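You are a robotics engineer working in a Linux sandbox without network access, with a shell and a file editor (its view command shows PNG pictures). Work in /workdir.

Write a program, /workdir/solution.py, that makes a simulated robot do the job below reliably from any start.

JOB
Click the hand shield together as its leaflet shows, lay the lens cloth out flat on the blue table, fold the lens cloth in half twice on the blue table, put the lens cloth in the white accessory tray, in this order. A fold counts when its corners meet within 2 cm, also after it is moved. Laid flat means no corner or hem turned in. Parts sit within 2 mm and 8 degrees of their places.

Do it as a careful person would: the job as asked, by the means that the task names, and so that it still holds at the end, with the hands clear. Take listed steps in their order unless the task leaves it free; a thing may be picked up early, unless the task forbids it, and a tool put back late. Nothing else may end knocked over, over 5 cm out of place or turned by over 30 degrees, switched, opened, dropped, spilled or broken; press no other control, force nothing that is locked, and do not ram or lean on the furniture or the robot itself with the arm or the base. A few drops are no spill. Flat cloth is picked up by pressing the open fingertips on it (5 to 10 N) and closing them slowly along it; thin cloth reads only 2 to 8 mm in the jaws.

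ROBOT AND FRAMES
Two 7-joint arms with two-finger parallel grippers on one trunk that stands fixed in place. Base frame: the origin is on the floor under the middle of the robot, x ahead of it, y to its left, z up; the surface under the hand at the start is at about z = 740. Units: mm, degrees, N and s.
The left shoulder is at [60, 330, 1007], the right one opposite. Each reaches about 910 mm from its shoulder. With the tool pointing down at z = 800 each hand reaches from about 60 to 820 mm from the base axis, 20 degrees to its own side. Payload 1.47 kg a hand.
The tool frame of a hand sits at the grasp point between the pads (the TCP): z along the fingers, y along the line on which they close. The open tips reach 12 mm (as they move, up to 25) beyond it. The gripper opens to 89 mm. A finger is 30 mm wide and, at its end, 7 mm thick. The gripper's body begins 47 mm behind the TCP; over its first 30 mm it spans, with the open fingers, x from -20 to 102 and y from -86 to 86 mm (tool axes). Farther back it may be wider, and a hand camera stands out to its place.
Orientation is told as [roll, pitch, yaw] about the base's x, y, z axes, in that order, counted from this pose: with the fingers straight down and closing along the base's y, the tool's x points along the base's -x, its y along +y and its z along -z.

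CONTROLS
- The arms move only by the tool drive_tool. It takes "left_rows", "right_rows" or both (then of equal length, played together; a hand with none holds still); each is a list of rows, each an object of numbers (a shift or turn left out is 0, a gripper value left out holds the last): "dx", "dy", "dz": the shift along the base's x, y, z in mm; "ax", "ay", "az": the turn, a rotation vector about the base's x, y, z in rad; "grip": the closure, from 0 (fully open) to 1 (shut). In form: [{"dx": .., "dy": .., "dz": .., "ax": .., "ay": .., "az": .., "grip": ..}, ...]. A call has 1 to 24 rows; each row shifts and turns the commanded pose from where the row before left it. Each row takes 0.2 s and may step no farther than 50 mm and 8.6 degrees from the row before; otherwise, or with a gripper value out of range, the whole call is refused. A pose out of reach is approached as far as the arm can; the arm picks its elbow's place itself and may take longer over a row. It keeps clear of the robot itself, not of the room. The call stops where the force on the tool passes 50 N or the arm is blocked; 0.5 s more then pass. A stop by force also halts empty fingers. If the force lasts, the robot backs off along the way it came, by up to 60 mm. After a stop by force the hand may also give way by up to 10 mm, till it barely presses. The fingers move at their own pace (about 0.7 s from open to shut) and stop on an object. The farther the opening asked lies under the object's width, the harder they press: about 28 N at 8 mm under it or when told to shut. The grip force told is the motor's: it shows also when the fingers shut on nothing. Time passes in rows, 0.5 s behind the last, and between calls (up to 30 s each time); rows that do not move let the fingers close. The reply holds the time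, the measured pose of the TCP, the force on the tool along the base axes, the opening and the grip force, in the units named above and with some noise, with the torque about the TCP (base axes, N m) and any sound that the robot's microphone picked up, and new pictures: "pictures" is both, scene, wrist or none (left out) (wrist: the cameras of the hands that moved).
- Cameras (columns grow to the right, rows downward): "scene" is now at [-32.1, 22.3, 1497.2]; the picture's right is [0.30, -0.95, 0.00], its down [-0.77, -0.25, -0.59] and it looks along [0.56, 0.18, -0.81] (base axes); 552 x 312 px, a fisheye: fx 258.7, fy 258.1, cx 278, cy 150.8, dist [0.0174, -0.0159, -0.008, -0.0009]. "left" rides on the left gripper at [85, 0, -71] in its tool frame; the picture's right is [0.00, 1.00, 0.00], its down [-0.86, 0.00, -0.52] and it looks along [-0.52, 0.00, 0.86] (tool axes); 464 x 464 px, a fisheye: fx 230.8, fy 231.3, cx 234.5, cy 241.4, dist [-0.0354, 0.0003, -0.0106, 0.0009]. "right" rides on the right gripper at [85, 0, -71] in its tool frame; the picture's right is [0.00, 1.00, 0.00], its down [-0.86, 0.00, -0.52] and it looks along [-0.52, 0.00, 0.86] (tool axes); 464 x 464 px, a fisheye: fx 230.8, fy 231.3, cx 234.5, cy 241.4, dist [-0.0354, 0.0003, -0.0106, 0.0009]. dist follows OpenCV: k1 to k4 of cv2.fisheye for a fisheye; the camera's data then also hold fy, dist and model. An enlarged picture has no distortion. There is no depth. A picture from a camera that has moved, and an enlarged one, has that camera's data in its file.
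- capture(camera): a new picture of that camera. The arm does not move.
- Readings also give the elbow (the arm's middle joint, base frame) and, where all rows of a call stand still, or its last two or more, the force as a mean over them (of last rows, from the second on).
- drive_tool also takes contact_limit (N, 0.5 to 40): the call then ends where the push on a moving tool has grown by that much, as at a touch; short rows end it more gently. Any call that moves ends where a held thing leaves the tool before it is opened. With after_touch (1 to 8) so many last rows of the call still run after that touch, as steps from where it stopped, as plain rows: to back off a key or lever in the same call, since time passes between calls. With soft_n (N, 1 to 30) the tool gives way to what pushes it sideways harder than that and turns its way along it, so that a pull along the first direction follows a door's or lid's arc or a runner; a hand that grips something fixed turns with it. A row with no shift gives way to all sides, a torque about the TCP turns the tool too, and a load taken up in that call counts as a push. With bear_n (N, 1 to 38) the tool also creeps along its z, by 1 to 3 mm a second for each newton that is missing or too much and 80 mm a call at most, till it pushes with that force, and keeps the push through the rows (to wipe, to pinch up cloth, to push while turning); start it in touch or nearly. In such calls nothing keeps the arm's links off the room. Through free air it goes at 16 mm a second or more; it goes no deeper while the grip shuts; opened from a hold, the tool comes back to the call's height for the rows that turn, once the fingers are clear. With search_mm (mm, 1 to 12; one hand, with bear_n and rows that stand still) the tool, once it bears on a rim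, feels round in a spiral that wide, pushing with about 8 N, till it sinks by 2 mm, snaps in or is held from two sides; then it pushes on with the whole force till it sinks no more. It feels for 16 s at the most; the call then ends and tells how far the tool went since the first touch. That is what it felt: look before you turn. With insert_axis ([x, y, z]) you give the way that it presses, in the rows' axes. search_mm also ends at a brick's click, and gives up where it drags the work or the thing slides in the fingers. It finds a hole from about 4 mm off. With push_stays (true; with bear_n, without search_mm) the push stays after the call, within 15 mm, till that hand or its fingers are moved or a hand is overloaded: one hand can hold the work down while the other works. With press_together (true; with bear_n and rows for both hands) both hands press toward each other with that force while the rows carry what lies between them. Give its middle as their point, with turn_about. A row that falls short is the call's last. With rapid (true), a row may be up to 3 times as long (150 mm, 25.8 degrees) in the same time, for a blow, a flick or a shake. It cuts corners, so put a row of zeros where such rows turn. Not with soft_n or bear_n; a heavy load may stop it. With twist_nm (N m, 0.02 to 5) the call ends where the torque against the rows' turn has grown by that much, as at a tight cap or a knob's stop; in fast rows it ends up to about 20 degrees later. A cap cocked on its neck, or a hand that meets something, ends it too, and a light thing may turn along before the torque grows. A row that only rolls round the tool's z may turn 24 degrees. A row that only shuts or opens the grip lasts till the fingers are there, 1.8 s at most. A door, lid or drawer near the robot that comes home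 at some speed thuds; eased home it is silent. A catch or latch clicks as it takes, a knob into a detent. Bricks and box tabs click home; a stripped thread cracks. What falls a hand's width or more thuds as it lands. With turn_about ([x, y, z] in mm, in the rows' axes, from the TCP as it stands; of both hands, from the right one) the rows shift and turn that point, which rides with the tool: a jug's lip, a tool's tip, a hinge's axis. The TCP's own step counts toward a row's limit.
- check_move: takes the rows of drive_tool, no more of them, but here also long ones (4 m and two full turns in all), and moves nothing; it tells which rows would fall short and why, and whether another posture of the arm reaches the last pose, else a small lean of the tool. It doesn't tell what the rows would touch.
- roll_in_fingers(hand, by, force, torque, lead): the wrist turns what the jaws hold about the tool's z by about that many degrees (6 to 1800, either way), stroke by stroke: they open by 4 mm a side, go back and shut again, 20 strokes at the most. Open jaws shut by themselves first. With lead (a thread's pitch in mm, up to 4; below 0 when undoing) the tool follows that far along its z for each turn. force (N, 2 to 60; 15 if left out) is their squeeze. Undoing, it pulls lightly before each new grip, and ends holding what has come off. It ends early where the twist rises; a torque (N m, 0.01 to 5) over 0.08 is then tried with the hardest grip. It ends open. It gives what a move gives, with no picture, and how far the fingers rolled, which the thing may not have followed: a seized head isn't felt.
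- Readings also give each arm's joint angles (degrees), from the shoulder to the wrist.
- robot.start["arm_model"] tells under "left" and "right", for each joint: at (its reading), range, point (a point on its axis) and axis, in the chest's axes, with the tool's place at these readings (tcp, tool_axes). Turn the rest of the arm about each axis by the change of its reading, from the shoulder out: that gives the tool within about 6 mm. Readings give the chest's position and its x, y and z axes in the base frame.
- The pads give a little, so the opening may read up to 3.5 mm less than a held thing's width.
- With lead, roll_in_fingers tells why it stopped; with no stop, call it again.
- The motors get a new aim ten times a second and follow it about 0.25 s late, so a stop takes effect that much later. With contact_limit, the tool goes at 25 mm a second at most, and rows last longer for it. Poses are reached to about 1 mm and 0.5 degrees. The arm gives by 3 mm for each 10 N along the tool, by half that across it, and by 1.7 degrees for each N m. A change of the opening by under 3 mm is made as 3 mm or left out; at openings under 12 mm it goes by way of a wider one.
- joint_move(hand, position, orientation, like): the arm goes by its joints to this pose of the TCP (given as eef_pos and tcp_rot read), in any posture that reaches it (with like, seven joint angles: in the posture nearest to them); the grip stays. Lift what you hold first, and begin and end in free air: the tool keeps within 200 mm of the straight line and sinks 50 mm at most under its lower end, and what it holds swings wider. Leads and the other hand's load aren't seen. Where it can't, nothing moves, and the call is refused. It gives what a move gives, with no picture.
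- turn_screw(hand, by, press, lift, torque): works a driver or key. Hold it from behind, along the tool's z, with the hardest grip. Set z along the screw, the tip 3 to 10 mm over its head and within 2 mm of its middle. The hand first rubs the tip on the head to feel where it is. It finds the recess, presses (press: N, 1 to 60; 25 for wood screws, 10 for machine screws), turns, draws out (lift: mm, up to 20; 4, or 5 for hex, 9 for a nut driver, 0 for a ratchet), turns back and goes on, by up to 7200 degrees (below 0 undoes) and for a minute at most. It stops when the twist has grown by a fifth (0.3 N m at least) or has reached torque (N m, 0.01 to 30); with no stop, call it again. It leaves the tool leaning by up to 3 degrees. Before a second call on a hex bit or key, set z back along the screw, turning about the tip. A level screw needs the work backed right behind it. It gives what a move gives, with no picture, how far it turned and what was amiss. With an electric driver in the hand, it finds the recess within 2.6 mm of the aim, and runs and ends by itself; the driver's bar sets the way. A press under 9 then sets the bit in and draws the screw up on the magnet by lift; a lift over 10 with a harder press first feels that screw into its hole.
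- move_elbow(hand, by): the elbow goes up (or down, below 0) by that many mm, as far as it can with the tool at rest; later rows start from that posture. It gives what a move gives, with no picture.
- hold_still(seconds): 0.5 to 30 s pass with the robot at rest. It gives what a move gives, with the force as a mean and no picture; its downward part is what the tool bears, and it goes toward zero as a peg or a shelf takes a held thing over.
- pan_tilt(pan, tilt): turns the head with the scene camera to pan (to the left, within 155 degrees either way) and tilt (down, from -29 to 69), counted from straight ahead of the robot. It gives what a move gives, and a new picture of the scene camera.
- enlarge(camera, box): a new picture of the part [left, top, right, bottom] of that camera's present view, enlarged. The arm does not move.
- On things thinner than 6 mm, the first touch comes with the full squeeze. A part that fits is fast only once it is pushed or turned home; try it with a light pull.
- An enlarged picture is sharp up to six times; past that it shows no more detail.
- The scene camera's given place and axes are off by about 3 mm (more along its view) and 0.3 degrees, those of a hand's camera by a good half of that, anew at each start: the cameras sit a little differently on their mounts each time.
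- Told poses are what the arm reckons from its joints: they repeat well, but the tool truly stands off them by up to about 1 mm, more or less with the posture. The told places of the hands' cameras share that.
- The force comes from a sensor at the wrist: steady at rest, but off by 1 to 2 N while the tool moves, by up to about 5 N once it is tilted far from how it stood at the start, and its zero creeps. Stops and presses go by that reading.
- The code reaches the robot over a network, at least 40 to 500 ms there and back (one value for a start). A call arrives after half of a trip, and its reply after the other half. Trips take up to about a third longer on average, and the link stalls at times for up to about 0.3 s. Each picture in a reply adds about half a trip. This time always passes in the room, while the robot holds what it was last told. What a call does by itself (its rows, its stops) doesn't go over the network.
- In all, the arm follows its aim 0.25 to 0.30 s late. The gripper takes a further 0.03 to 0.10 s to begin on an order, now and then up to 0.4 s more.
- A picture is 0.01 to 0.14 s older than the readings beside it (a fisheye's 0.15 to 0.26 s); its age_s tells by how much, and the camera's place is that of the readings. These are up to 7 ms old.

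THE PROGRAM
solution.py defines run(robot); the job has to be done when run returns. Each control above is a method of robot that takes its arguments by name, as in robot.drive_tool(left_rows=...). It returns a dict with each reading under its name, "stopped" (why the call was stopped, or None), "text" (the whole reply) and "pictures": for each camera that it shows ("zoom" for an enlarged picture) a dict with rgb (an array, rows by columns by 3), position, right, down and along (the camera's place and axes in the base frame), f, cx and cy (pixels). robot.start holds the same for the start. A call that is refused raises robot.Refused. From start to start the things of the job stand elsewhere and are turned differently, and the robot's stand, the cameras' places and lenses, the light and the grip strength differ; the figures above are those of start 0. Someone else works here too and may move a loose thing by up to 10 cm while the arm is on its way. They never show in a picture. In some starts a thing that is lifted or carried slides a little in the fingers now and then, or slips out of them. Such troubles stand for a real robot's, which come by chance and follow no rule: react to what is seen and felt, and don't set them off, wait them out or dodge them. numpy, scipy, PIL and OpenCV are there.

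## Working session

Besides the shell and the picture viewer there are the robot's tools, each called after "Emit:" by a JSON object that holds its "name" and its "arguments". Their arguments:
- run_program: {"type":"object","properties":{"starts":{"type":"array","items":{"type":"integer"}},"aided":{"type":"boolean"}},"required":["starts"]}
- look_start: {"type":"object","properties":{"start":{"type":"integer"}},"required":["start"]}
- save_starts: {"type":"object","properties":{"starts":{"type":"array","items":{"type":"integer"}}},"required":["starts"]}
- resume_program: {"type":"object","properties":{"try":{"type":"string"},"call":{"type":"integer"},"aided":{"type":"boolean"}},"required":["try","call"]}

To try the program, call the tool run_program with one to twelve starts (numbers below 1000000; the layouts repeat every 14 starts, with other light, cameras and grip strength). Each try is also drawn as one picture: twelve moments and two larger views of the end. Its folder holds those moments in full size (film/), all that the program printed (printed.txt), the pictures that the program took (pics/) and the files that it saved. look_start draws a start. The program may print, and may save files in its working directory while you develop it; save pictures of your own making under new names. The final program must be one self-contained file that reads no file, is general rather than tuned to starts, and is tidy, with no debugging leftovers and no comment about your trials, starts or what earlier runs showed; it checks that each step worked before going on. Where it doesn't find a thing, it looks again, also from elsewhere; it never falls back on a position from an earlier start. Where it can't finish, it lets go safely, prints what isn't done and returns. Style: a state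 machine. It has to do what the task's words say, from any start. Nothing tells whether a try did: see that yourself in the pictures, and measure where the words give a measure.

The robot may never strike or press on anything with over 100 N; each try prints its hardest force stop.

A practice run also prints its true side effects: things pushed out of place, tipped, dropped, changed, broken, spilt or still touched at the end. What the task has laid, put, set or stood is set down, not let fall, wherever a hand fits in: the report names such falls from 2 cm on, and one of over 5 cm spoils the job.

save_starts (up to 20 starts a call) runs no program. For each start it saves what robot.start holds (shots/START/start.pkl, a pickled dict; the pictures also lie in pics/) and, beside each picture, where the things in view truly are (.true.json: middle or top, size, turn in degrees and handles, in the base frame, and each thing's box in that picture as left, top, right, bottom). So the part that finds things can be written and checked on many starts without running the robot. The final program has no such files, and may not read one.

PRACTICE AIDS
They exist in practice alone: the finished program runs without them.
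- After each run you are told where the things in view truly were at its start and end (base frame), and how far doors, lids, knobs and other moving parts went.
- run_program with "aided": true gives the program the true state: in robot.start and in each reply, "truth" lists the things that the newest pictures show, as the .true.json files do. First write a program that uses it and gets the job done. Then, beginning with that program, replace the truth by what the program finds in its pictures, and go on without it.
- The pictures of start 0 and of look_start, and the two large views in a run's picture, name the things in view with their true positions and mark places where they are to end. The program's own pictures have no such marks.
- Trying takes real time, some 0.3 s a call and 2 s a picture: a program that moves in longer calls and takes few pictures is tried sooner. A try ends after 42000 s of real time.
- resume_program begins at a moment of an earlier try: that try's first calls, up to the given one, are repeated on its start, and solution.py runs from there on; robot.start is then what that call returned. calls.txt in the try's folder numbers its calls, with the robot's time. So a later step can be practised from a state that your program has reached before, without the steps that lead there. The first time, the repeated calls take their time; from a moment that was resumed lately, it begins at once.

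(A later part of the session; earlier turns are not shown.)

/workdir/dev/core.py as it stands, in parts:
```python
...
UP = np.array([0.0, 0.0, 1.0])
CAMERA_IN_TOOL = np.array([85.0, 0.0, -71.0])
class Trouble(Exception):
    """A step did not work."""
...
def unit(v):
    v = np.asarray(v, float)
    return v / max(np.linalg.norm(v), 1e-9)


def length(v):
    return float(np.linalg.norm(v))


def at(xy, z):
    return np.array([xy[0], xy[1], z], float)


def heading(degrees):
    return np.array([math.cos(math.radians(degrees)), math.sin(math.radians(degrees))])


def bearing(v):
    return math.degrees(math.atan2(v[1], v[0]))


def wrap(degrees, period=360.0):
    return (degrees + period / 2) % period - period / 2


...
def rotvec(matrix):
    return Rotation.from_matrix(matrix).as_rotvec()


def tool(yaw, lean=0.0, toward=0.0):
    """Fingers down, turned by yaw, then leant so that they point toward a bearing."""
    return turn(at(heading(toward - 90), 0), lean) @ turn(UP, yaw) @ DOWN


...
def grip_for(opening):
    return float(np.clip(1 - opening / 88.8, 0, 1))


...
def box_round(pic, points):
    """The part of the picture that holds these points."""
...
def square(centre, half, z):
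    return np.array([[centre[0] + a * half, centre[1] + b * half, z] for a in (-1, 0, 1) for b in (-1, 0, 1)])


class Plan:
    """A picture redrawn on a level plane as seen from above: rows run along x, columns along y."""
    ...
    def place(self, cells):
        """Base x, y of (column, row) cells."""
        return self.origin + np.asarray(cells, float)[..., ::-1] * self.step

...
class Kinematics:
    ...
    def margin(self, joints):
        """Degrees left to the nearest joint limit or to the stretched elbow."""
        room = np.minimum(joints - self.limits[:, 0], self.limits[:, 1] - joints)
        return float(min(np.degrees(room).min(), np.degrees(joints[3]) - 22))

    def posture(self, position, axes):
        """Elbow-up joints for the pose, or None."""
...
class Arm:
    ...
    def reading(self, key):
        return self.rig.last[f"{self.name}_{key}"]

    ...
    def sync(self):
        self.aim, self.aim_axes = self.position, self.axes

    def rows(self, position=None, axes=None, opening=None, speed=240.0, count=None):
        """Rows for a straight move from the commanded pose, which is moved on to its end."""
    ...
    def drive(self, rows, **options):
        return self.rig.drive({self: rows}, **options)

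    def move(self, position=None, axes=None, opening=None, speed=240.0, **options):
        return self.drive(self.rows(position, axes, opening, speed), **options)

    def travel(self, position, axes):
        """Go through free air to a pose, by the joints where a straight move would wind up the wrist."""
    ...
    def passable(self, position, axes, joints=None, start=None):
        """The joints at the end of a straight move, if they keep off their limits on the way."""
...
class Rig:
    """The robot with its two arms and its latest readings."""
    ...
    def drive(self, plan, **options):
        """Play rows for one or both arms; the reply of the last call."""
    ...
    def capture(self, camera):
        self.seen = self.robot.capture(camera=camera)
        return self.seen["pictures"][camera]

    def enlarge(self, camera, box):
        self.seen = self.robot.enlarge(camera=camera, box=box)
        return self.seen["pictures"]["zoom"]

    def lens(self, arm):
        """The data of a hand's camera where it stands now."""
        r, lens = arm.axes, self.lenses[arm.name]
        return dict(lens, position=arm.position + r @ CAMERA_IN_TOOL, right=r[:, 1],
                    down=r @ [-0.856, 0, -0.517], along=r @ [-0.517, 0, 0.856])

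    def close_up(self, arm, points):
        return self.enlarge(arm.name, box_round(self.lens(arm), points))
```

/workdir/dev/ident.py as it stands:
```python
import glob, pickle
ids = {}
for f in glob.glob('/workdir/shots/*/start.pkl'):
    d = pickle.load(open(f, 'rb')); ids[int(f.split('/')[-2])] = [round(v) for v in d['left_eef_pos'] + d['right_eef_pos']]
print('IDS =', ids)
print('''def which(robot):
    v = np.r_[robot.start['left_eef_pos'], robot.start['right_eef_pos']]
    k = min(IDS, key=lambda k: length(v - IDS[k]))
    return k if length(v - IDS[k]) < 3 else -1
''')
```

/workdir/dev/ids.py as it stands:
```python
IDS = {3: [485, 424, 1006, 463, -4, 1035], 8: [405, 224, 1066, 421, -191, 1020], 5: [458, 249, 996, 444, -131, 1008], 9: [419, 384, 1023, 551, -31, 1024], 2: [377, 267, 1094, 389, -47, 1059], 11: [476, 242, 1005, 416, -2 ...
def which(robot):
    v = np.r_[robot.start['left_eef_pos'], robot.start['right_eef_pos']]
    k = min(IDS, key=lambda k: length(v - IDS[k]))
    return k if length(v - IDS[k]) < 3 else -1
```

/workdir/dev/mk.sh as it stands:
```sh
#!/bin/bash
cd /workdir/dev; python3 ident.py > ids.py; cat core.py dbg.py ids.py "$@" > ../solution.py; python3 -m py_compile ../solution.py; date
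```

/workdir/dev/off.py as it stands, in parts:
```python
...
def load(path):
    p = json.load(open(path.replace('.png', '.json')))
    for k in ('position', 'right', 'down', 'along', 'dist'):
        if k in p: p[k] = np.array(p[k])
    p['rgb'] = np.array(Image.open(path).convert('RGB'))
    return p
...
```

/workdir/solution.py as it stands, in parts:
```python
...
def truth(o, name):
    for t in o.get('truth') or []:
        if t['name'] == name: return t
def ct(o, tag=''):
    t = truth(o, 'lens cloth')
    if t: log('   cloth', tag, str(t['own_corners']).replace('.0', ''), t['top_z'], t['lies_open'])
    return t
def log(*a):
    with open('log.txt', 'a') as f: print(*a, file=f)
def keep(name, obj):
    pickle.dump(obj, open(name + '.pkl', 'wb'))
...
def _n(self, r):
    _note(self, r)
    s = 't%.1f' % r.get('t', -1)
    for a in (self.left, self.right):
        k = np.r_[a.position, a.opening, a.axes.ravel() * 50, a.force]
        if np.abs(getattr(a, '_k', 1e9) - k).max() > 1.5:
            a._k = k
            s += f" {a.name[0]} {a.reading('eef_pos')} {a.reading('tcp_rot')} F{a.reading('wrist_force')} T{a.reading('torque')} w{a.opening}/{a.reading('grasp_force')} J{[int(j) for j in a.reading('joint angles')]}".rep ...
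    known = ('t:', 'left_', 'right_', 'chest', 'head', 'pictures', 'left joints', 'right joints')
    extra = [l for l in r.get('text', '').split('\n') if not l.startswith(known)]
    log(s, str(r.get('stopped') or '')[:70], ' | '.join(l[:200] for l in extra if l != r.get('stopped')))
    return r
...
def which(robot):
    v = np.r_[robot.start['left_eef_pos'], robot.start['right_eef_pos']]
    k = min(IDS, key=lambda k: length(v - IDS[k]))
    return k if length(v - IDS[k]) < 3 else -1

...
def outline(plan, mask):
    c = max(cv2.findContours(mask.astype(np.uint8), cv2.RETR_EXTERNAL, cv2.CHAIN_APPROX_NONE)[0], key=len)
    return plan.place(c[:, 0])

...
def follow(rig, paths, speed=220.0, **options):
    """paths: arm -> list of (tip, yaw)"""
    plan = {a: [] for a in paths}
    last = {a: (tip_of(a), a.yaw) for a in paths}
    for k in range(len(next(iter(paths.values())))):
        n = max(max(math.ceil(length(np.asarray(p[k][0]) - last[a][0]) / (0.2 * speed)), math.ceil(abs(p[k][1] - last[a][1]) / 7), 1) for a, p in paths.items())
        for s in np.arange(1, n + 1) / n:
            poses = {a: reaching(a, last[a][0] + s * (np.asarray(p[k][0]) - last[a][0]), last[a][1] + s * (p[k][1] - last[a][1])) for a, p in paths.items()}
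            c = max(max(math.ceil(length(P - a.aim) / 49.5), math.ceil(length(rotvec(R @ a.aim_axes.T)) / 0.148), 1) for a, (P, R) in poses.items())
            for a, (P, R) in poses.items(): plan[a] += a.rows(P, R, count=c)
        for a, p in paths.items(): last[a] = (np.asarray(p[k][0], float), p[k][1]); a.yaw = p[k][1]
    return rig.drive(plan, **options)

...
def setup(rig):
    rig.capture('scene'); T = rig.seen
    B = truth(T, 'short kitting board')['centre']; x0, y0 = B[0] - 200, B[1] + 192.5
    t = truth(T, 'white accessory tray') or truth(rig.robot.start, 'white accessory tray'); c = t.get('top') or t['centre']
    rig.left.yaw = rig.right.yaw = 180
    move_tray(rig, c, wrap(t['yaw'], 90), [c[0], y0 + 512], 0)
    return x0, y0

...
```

View /workdir/pics/m.png

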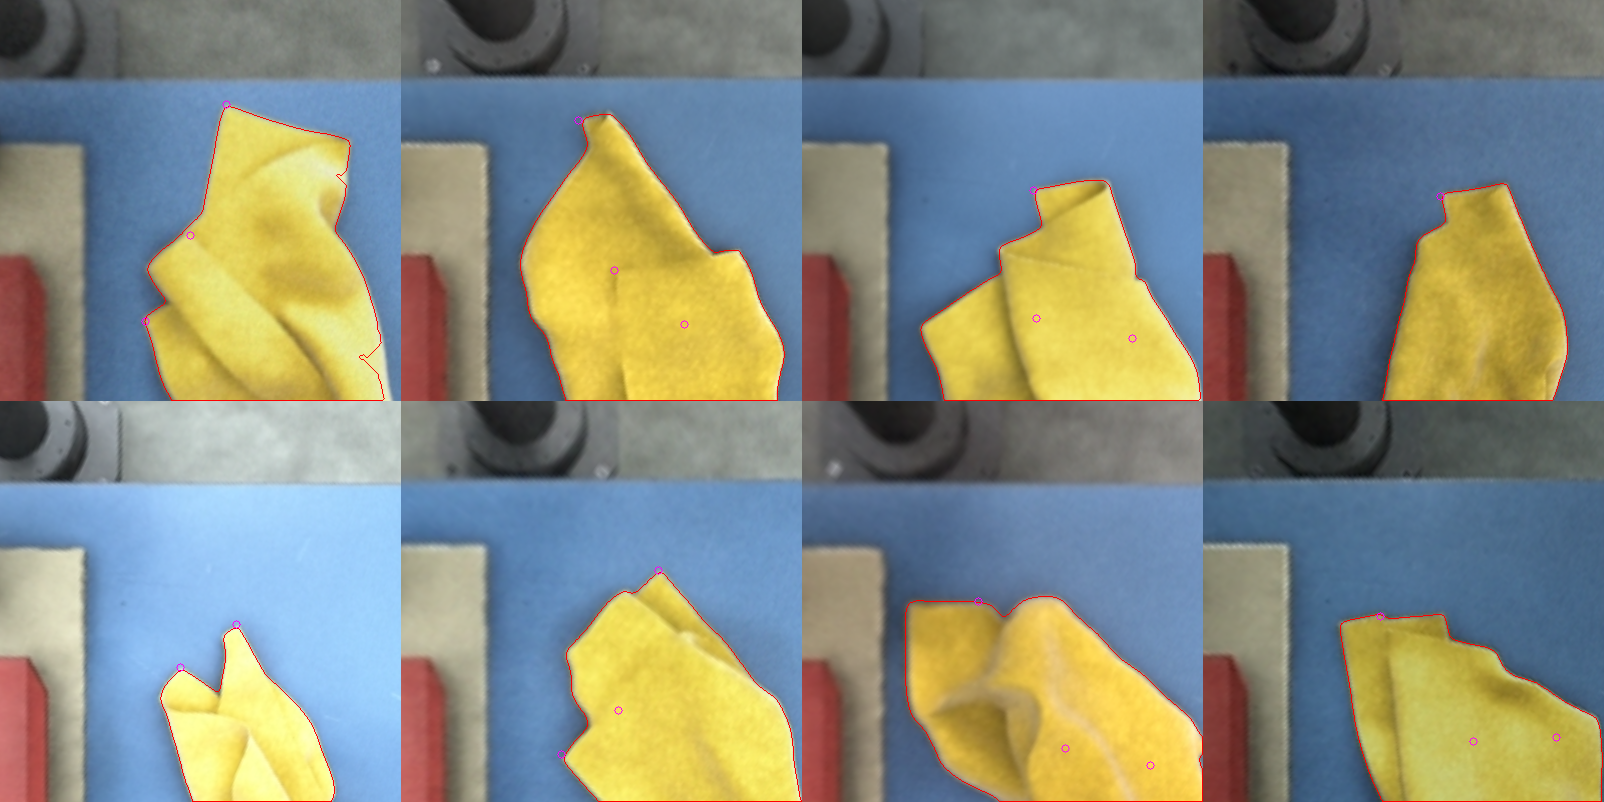

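```bash
cd /workdir/dev && python3 - <<'E'
s=open('core.py').read()
s=s.replace("""        r, lens = arm.axes, self.lenses[arm.name]
""","""        if arm.name not in self.lenses:
            self.lenses[arm.name] = self.capture(arm.name)
        r, lens = arm.axes, self.lenses[arm.name]
""")
open('core.py','w').write(s)
E
cat > cl2.py <<'E'
TABLE = 740.0
TIP = 25.0
CLOTH = 293.0
PINCH = 32.0
OPT = {}

def yellow(rgb):
    c = cv2.GaussianBlur(rgb, (3, 3), 0).astype(float)
    r, g, b = c[..., 0], c[..., 1], c[..., 2]
    return (g - b > 0.16 * g + 4) & (g > 0.7 * r) & (r > 0.95 * g) & ((g - b > 0.36 * g) | (r > 245))

def largest(mask):
    labels, count = ndimage.label(mask)
    return labels == 1 + np.argmax(ndimage.sum(mask, labels, range(1, count + 1))) if count else mask

class Shape:
    """The cloth's outline in a plan."""
    def __init__(self, plan, zone=True):
        self.plan = plan
        c = cv2.GaussianBlur(plan.rgb, (3, 3), 0).astype(float)
        sure = largest(ndimage.binary_opening(yellow(plan.rgb) & plan.seen & zone, iterations=2))
        pale = (c[..., 0] - c[..., 2] > 4) & (c[..., 1] > 0.7 * c[..., 0]) & plan.seen & zone
        self.mask = ndimage.binary_fill_holes(ndimage.binary_dilation(sure, iterations=int(6 / plan.step), mask=pale | sure))
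        self.area = self.mask.sum() * plan.step ** 2
        if self.area < 200: raise Trouble("no cloth in view")
        self.outline = plan.place(max(cv2.findContours(self.mask.astype(np.uint8), cv2.RETR_EXTERNAL, cv2.CHAIN_APPROX_NONE)[0], key=len)[:, 0])
        self.middle = np.array([plan.x[self.mask].mean(), plan.y[self.mask].mean()])

    def extreme(self, way, near=None, radius=1e9):
        o = self.outline
        if near is not None:
            d = np.linalg.norm(o - near, axis=1)
            o = o[d <= max(radius, d.min() + 10)]
        return o[np.argmax(o @ way)]

    def inward(self, tip, radius=45):
        m = self.mask & (np.hypot(self.plan.x - tip[0], self.plan.y - tip[1]) < radius)
        return unit([self.plan.x[m].mean() - tip[0], self.plan.y[m].mean() - tip[1]])

    def angle(self, tip, radius=45):
        m = self.mask & (np.hypot(self.plan.x - tip[0], self.plan.y - tip[1]) < radius)
        return 360 * m.sum() * self.plan.step ** 2 / (math.pi * radius ** 2)

    def foothold(self, target, opening, yaw, cover=0.8, width=12):
        """The place nearest to the target at which both fingertips stand on the cloth."""
        plan = self.plan
        n = int((opening / 2 + 22) / plan.step); i, j = np.mgrid[-n:n + 1, -n:n + 1] * plan.step
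        a, c = heading(yaw), heading(yaw + 90)
        u, v = i * a[0] + j * a[1], i * c[0] + j * c[1]
        ok = self.mask.copy()
        for side in (-1, 1):
            k = ((np.abs(u) <= width) & (side * v >= opening / 2 - 1) & (side * v <= opening / 2 + 8)).astype(np.float32)
            ok &= cv2.filter2D(self.mask.astype(np.float32), -1, k / k.sum(), borderType=cv2.BORDER_CONSTANT) >= cover
        d = np.where(ok, np.hypot(plan.x - target[0], plan.y - target[1]), 1e9)
        q = np.unravel_index(np.argmin(d), d.shape)
        return np.array([plan.x[q], plan.y[q]]) if ok.any() else np.asarray(target, float)

def azimuth(arm, p): return bearing(np.asarray(p[:2]) - arm.model.shoulder[:2])

def needed_lean(arm, tip, toward=None, reach=618.0):
    toward = azimuth(arm, tip) if toward is None else toward
    for lean in range(0, 80):
        z = tool(0, lean, toward)[:, 2]
        d = np.asarray(tip) - 272 * z - arm.model.shoulder
        out = d - z * (d @ z)
        if length(d - 76 * unit(out)) <= reach: return float(lean)
    return None

def reaching(arm, tip, yaw):
    lean = needed_lean(arm, tip)
    if lean is None: lean = needed_lean(arm, tip, reach=634) or 62.0
    R = tool(yaw, lean, azimuth(arm, tip))
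    return np.asarray(tip, float) - TIP * R[:, 2], R

def tip_of(arm): return arm.aim + TIP * arm.aim_axes[:, 2]

def path_rows(paths, speed=220.0):
    """paths: arm -> list of (tip, yaw)"""
    plan = {a: [] for a in paths}
    last = {a: (tip_of(a), a.yaw) for a in paths}
    for k in range(len(next(iter(paths.values())))):
        n = max(max(math.ceil(length(np.asarray(p[k][0]) - last[a][0]) / (0.2 * speed)), math.ceil(abs(p[k][1] - last[a][1]) / 7.5), 1) for a, p in paths.items())
        for s in np.arange(1, n + 1) / n:
            poses = {a: reaching(a, last[a][0] + s * (np.asarray(p[k][0]) - last[a][0]), last[a][1] + s * (p[k][1] - last[a][1])) for a, p in paths.items()}
            c = max(max(math.ceil(length(P - a.aim) / 49.5), math.ceil(length(rotvec(R @ a.aim_axes.T)) / 0.148), 1) for a, (P, R) in poses.items())
            for a, (P, R) in poses.items(): plan[a] += a.rows(P, R, count=c)
        for a, p in paths.items(): last[a] = (np.asarray(p[k][0], float), p[k][1]); a.yaw = p[k][1]
    return plan

def follow(rig, paths, speed=220.0, **options):
    return rig.drive(path_rows(paths, speed), **options)

def look_down(rig, arm, xy, h=350, half=215, tag='', yaw=180):
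    az = azimuth(arm, xy)
    if arm.name == 'right': yaw = 180 + az
    for lean in (6, 12, 20, 28, 36):
        R = tool(yaw, lean, yaw - 180)
        P = at(xy, TABLE + h) - R @ CAMERA_IN_TOOL + at(heading(yaw - 180) * h * math.tan(math.radians(8 - lean)) * 0.7, 0)
        need = needed_lean(arm, P + TIP * R[:, 2], yaw - 180)
        if need is not None and need <= lean: break
    arm.yaw = yaw
    if length(P - arm.aim) > 1: arm.travel(P, R)
    return see(rig, arm, xy, half, tag)

def see(rig, arm, xy, half, tag=''):
    pic = rig.close_up(arm, square(xy, half, TABLE)); t = ct(rig.seen, tag)
    OPT['n'] = OPT.get('n', 0) + 1
    keep('over_%02d_%s' % (OPT['n'], tag), (pic, t, xy, half))
    plan = Plan(pic, xy, half + 10, TABLE + 2, 1.0 if half > 100 else 0.5)
    return Shape(plan)

def pinch_pose(arm, xy, yaw):
    lean = needed_lean(arm, at(xy, TABLE + 40), yaw - 180, 626) or 0
    if lean: lean = max(lean, 8)
    R = tool(yaw, lean, yaw - 180)
    return at(xy, TABLE) - TIP * R[:, 2] + (12 if lean else 0) * R[:, 0], R

def hover(arm, xy, yaw, opening, h=85):
    P, R = pinch_pose(arm, xy, yaw)
    arm.yaw = yaw
    if arm.passable(P + h * UP, R): arm.move(P + h * UP, R, opening)
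    else:
        arm.travel(P + (h + 20) * UP, R); arm.move(P + h * UP, R, opening)

def pinch(rig, arm, xy, yaw, opening=PINCH, force=7):
    P, R = pinch_pose(arm, xy, yaw)
    log('pinch', arm.name, np.round(xy), 'yaw', round(yaw), 'mode', OPT['close'])
    arm.drive(arm.rows(P + 30 * UP, R, opening) + arm.rows(P + 6 * UP))
    arm.drive([{}, {}], bear_n=force)
    if OPT['close'] == 0:
        arm.drive([{'dz': -2.0}, {'grip': 1.0}, {}]); arm.sync()
    elif OPT['close'] == 1:
        arm.drive([{'grip': grip_for(9)}], bear_n=force)
        arm.drive([{'grip': 1.0}, {}]); arm.sync()
    else:
        arm.drive([{'grip': 1.0}, {}], bear_n=force)
        arm.drive([{'grip': 1.0, 'dz': 3.0}, {}]); arm.sync()
    arm.move(arm.aim + 14 * UP)
    log('GRIP', arm.name, OPT['close'], opening, arm.opening, arm.reading('grasp_force'))
    arm.pinched = np.asarray(xy)
    return arm.opening > 0.9

def pinch_corner(rig, arm, tip, inward, yaw, tag):
    opening = PINCH
    for attempt in range(3):
        hover(arm, tip + 28 * inward, yaw, opening)
        shape = see(rig, arm, tip + 10 * inward, 55, tag)
        tip = shape.extreme(-inward, tip, 40); inward = shape.inward(tip)
        g = shape.foothold(tip, opening, yaw)
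        arm.corner = tip
        if pinch(rig, arm, g, yaw, opening): return
        opening += 5
    raise Trouble('pinch')

def move_tray(rig, centre, yaw, to, to_yaw):
    L = rig.left
    g = lambda c, a: np.asarray(c[:2]) - 107.5 * heading(a)
    R = tool(yaw + 90 + 180 * 0)
    L.travel(at(g(centre, yaw), 880), R)
    L.drive(L.rows(at(g(centre, yaw), 778), opening=34) + L.rows(opening=0))
    L.drive(L.rows(at(g(to, to_yaw), 778), tool(to_yaw + 90), speed=120) + L.rows(opening=34) + L.rows(at(g(to, to_yaw), 860)))

def setup(rig):
    rig.capture('scene'); T = rig.seen
    B = truth(T, 'short kitting board')['centre']; x0, y0 = B[0] - 200, B[1] + 192.5
    t = truth(T, 'white accessory tray') or truth(rig.robot.start, 'white accessory tray'); c = t.get('top') or t['centre']
    rig.left.yaw = rig.right.yaw = 180
    move_tray(rig, c, wrap(t['yaw'], 90), [c[0], y0 + 512], 0)
    return x0, y0

def span(rig):
    return length(tip_of(rig.left) - tip_of(rig.right))

def stretch(rig, most):
    L, R = rig.left, rig.right
    way = unit(tip_of(L) - tip_of(R)); before = span(rig)
    if most > before + 3:
        r = L.move(L.aim + way * (most - before), speed=60, contact_limit=2.0)
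        log('stretched', round(before), round(span(rig)), bool(r['stopped']), L.opening, R.opening)
        if r['stopped']: return span(rig) - 5
    return span(rig)

class Cloth:
    def __init__(self, rig, x0, y0):
        self.rig, self.o = rig, np.array([x0, y0])
        self.L, self.R = rig.left, rig.right
        self.ry = 180 + azimuth(self.R, self.o + [60, 60])

    def p(self, x, y, z=None):
        return self.o + [x, y] if z is None else at(self.o + [x, y], TABLE + z)

    def survey(self, tag):
        return look_down(self.rig, self.L, self.p(180, 195), tag=tag)

    def holding(self):
        if min(self.L.opening, self.R.opening) < 0.5: raise Trouble('slipped')

    def park_right(self):
        follow(self.rig, {self.R: [(self.p(-10, -160, 250), self.ry)]})

    def kite(self, shape):
        rig, L, R = self.rig, self.L, self.R
        way = {0: heading(90), 1: heading(180), 2: heading(-90), 3: heading(0)}[OPT['first']]
        tip = shape.extreme(way); inward = shape.inward(tip)
        g = shape.foothold(tip, 40, 180, .9)
        hover(L, g, 180, 40, 110)
        if not pinch(rig, L, g, 180, 40): raise Trouble('first pinch')
        follow(rig, {L: [(at(g, TABLE + 200), 180), (self.p(0, 90, 400), 180), (self.p(-75, 50, 380), 180), (self.p(-75, 50, 110), 180), (self.p(0, 65, 60), 180), (self.p(235, 135, 60), 180)]})
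        for step in range(5):
            if L.opening < .5: raise Trouble('slipped')
            shape = look_down(rig, R, self.p(45, 70), 230, 95, 'tail')
            tail = shape.outline[np.argmax(np.linalg.norm(shape.outline - tip_of(L)[:2], axis=1))]
            if shape.outline[:, 0].min() > self.o[0] + 14: break
            follow(rig, {L: [(tip_of(L) + [25, 38, 42], 180)]}, speed=120)
        log('tail', tail)
        pinch_corner(rig, R, tail, shape.inward(tail), self.ry, 'A')

    def spread(self, most):
        rig, L, R = self.rig, self.L, self.R
        d = min(span(rig) - 5, 300)
        yr = max(70, 190 - d / 2)
        a, b = tip_of(L), tip_of(R)
        follow(rig, {L: [(at(a, a[2] + 40), L.yaw), (self.p(10, yr + d, 300), 180), (self.p(-70, yr + d, 280), 180)],
                     R: [(at(b, b[2] + 40), R.yaw), (self.p(10, yr, 300), self.ry), (self.p(-70, yr, 280), self.ry)]})
        self.holding()
        d = stretch(rig, most)
        rig.capture('scene'); ct(rig.seen, 'hang')
        pts = [(-70, yr, 100), (0, yr - 5, 55), (312, 22, 45)]
        follow(rig, {R: [(self.p(*q), self.ry) for q in pts], L: [(self.p(q[0], q[1] + d, q[2]), 180) for q in pts]}, speed=170)
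        L.drive(L.rows(opening=45) + L.rows(L.aim + 80 * UP))
        return d

    def near_corners(self, shape):
        return shape.extreme(heading(-135)), shape.extreme(heading(135))

    def hem_ready(self, shape):
        b, c = self.near_corners(shape)
        way = unit(c - b); side = np.array([way[1], -way[0]])
        o = shape.outline - b; along, off = o @ way, o @ side
        bins = [off[(along > s) & (along < s + 15)].min() for s in np.arange(10, length(c - b) - 25, 15)] or [99]
        log('hem', b, c, round(length(c - b)), round(min(bins)), round(max(bins)), round(shape.angle(b)), round(shape.angle(c)), 'area', round(shape.area / CLOTH ** 2, 2))
        return 255 < length(c - b) < 325 and max(np.abs(bins)) < 28 and shape.area > 0.62 * CLOTH ** 2 and max(shape.angle(b), shape.angle(c)) < 118

    def take_near(self, shape, tag):
        rig, L, R = self.rig, self.L, self.R
        b, c = self.near_corners(shape)
        follow(rig, {L: [(at(c + [20, 0], TABLE + 150), L.yaw)]})
        pinch_corner(rig, R, b, shape.inward(b), self.ry, tag + 'R')
        pinch_corner(rig, L, c, shape.inward(c), OPT['lyaw'], tag + 'L')

    def lay_back(self):
        rig, L, R = self.rig, self.L, self.R
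        d = span(rig) - 3; a, b = tip_of(L), tip_of(R)
        both = lambda pts: {R: [(self.p(*q), R.yaw) for q in pts], L: [(self.p(q[0], q[1] + d, q[2]), L.yaw) for q in pts]}
        follow(rig, both([(130, 55, 230), (230, 50, 310)]))
        self.holding()
        d = stretch(rig, 265)
        follow(rig, both([(340, 40, 300)]), speed=120)
        follow(rig, both([(325, 42, 282), (80, 60, 40), (50, 62, 10)]), speed=150)
        out = {R: heading(-135), L: heading(135)}
        rig.drive({h: h.rows(pinch_pose(h, tip_of(h)[:2], h.yaw)[0] + 4 * UP, pinch_pose(h, tip_of(h)[:2], h.yaw)[1], count=2) for h in (L, R)})
        rig.drive({h: [{}] + h.rows(h.aim + at(out[h] * 15, 0), opening=PINCH, count=2) + [{}] for h in (L, R)}, bear_n=3)
        rig.drive({h: h.rows(h.aim + 90 * UP) for h in (L, R)})

    def flat(self, shape):
        corners = [shape.extreme(heading(a)) for a in (-135, 135, 45, -45)]
        log('flat?', round(shape.area / CLOTH ** 2, 3), [round(length(corners[i] - corners[i - 1])) for i in range(4)], [round(shape.angle(c)) for c in corners])
        return shape.area > 0.88 * CLOTH ** 2

    def fold_one(self, shape):
        rig, L, R = self.rig, self.L, self.R
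        far = {R: shape.extreme(heading(-45)), L: shape.extreme(heading(45))}
        self.take_near(shape, 'f1')
        shift = self.o[0] + 190 - (far[R][0] + far[L][0]) / 2
        start = {h: tip_of(h) for h in (L, R)}
        inset = {h: h.pinched - h.corner for h in (L, R)}
        goal = {h: far[h] + [shift, 0] + inset[h] * [-1, 1] for h in (L, R)}
        back = {h: start[h][:2] + [shift, 0] for h in (L, R)}
        follow(rig, {h: [(at(back[h], TABLE + 25), h.yaw), (at(back[h] * .5 + goal[h] * .5, TABLE + 118), h.yaw)] for h in (L, R)}, speed=130)
        self.holding()
        for h in (L, R):
            s = see(rig, h, far[h] + [shift, 0], 50, 'far' + h.name)
            c = s.extreme(heading(45 if h is L else -45)); log('far', h.name, c, far[h] + [shift, 0], inset[h])
            goal[h] = c + [-OPT['short'], 0] + inset[h] * [0, 1]
        follow(rig, {h: [(at(goal[h] - [30, 0], TABLE + 45), h.yaw), (at(goal[h], TABLE + 16), h.yaw)] for h in (L, R)}, speed=110)
        for h in (L, R): rig.enlarge(h.name, [110, 150, 360, 400])
        ct(rig.seen, 'before release')
        rig.drive({h: h.rows(opening=50) + [{}] + h.rows(h.aim + [10, 0, 80], speed=120) for h in (L, R)})

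    def fold_two(self, shape):
        rig, L = self.rig, self.L
        c = [shape.extreme(heading(a)) for a in (-135, 135, 45, -45)]
        a, b = (c[1] + c[2]) / 2, (c[0] + c[3]) / 2
        way = unit(b - a); yaw = bearing(way) + 270
        g = a + way * (20 + 12)
        hover(L, g, yaw, 40)
        if not pinch(rig, L, g, yaw, 40): raise Trouble('pinch 2')
        goal = b - way * 15
        follow(rig, {L: [(at((g + goal) / 2, TABLE + 115), yaw)]}, speed=120)
        rig.capture('scene'); ct(rig.seen, 'apex')
        R = tool(yaw, OPT['tilt'], bearing(-way))
        L.drive(L.rows(at(goal - 30 * way, TABLE + 50) - TIP * R[:, 2], R, speed=100) + L.rows(at(goal, TABLE + 22) - TIP * R[:, 2], speed=100))
        rig.enlarge('left', [110, 150, 360, 400]); ct(rig.seen, 'before release')
        L.drive(L.rows(opening=50) + [{}] + L.rows(L.aim - 70 * R[:, 2], speed=120))

    def carry(self, shape):
        rig, L = self.rig, self.L
        if OPT['carry'] == 0:
            g, yaw, opening = shape.middle, 180, 70
        else:
            tip = shape.extreme(heading(-45)); yaw, opening = 225, 44
            g = tip + shape.inward(tip) * 48
        hover(L, g, yaw, opening)
        pinch(rig, L, g, yaw, opening, 9)
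        follow(rig, {L: [(at(g + [0, 30], TABLE + 190), yaw), (at(g + [0, 200], TABLE + 190), yaw)]}, speed=120)
        pic = rig.capture('scene'); ct(rig.seen, 'carried')
        rig.enlarge('scene', box_round(pic, np.r_[square(g + [0, 200], 110, 940), square(g + [0, 200], 110, 740)]))
        end = g + [0, 200] + (0 if OPT['carry'] == 0 else 1) * heading(-45) * 130
        follow(rig, {L: [(at(g + [0, 200], TABLE + 160), yaw), (at(end, TABLE + 10), yaw)]}, speed=100)
        L.drive([{}, {'grip': grip_for(opening)}, {}], bear_n=3)
        L.move(L.aim + 90 * UP)
E
cat > e7.py <<'E'
def run(robot):
    rig = Rig(robot); k = which(robot); L, R = rig.left, rig.right
    OPT.update(close=k % 3, first=k % 4, lyaw=(135, 225, 100)[k // 4 % 3], short=(15, 5)[k % 2], tilt=(0, 45)[k // 2 % 2], carry=k % 2)
    log(OPT)
    C = Cloth(rig, *setup(rig))
    shape = C.survey('heap'); done = False
    for attempt in range(2):
        try:
            C.kite(shape)
            for n in range(3):
                C.spread(300 if n == 0 else 270)
                shape = C.survey('spread')
                if C.hem_ready(shape): done = True; break
                if n == 2: break
                d = shape.extreme(heading(-160)); inward = shape.inward(d)
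                log('D', d, round(length(d - tip_of(R)[:2])))
                pinch_corner(rig, L, d, inward, 180 + wrap(bearing(inward) - 180, 180) , 'D')
        except Trouble as e:
            log('TROUBLE', e)
        rig.drive({h: h.rows(opening=45) + h.rows(h.aim + 80 * UP) for h in (L, R)})
        if done: break
        C.park_right(); shape = C.survey('again'); OPT['first'] = (OPT['first'] + 1) % 4
    if not done: return
    C.take_near(shape, 'lay'); C.lay_back(); C.park_right()
    shape = C.survey('flat')
    if not C.flat(shape): return
    C.fold_one(shape); C.park_right()
    shape = C.survey('fold1'); C.fold_two(shape)
    shape = C.survey('fold2'); C.carry(shape)
    C.survey('carried')
E
./mk.sh cl2.py e7.py
cat > chk.py <<'E'
import sys,pickle; sys.path.insert(0,'/workdir')
import solution as S, numpy as np
class Rb: pass
for k,(x0,y0) in ((0,(320,322.5)),(1,(370,172.5)),(7,(370,122.5))):
    r=Rb(); r.start=pickle.load(open(f'/workdir/shots/{k}/start.pkl','rb')); rig=S.Rig(r); C=S.Cloth(rig,x0,y0)
    for arm,yaw,pts in ((rig.left,180,[(0,90,400),(-75,50,380),(-75,50,110),(235,135,60),(335,290,230),(-70,370,280),(-70,370,100),(312,320,45),(340,300,300)]),(rig.right,C.ry,[(10,70,300),(-70,70,280),(-70,90,100),(312,22,45),(340,40,300),(325,42,282),(230,50,310),(-10,-160,250),(190,60,16),(60,60,118)])):
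        out=[]
        for q in pts:
            P,R=S.reaching(arm,C.p(*q),yaw); j=arm.model.posture(P,R)
            out.append((round(np.degrees(np.arccos(-R[2,2]))), None if j is None else round(arm.model.margin(j))))
        print(k,arm.name,out)
E
python3 chk.py
```

```text
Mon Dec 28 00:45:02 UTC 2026
0 left [(0, 66), (0, 54), (0, 5), (0, 63), (3, 39), (0, 63), (0, 43), (0, 55), (10, 37)]
0 right [(30, 39), (23, 37), (18, 39), (52, 26), (62, 9), (64, 25), (51, 37), (0, 68), (40, 37), (21, 37)]
1 left [(0, 71), (0, 60), (0, 16), (0, 72), (3, 39), (0, 48), (0, 26), (0, 59), (10, 38)]
1 right [(8, 38), (0, 38), (0, 57), (29, 38), (47, 37), (43, 37), (31, 38), (0, 67), (13, 37), (0, 41)]
7 left [(0, 73), (0, 62), (0, 20), (0, 73), (1, 38), (0, 44), (0, 20), (0, 62), (8, 37)]
7 right [(0, 37), (0, 57), (0, 72), (20, 37), (39, 37), (35, 37), (24, 38), (0, 60), (5, 37), (0, 58)]
```

```bash
cd /workdir/dev && sed -i 's/(self.p(-75, 50, 110), 180)/(self.p(-65, 50, 140), 180)/' cl2.py && ./mk.sh cl2.py e7.py
```

```text
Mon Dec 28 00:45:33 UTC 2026
```

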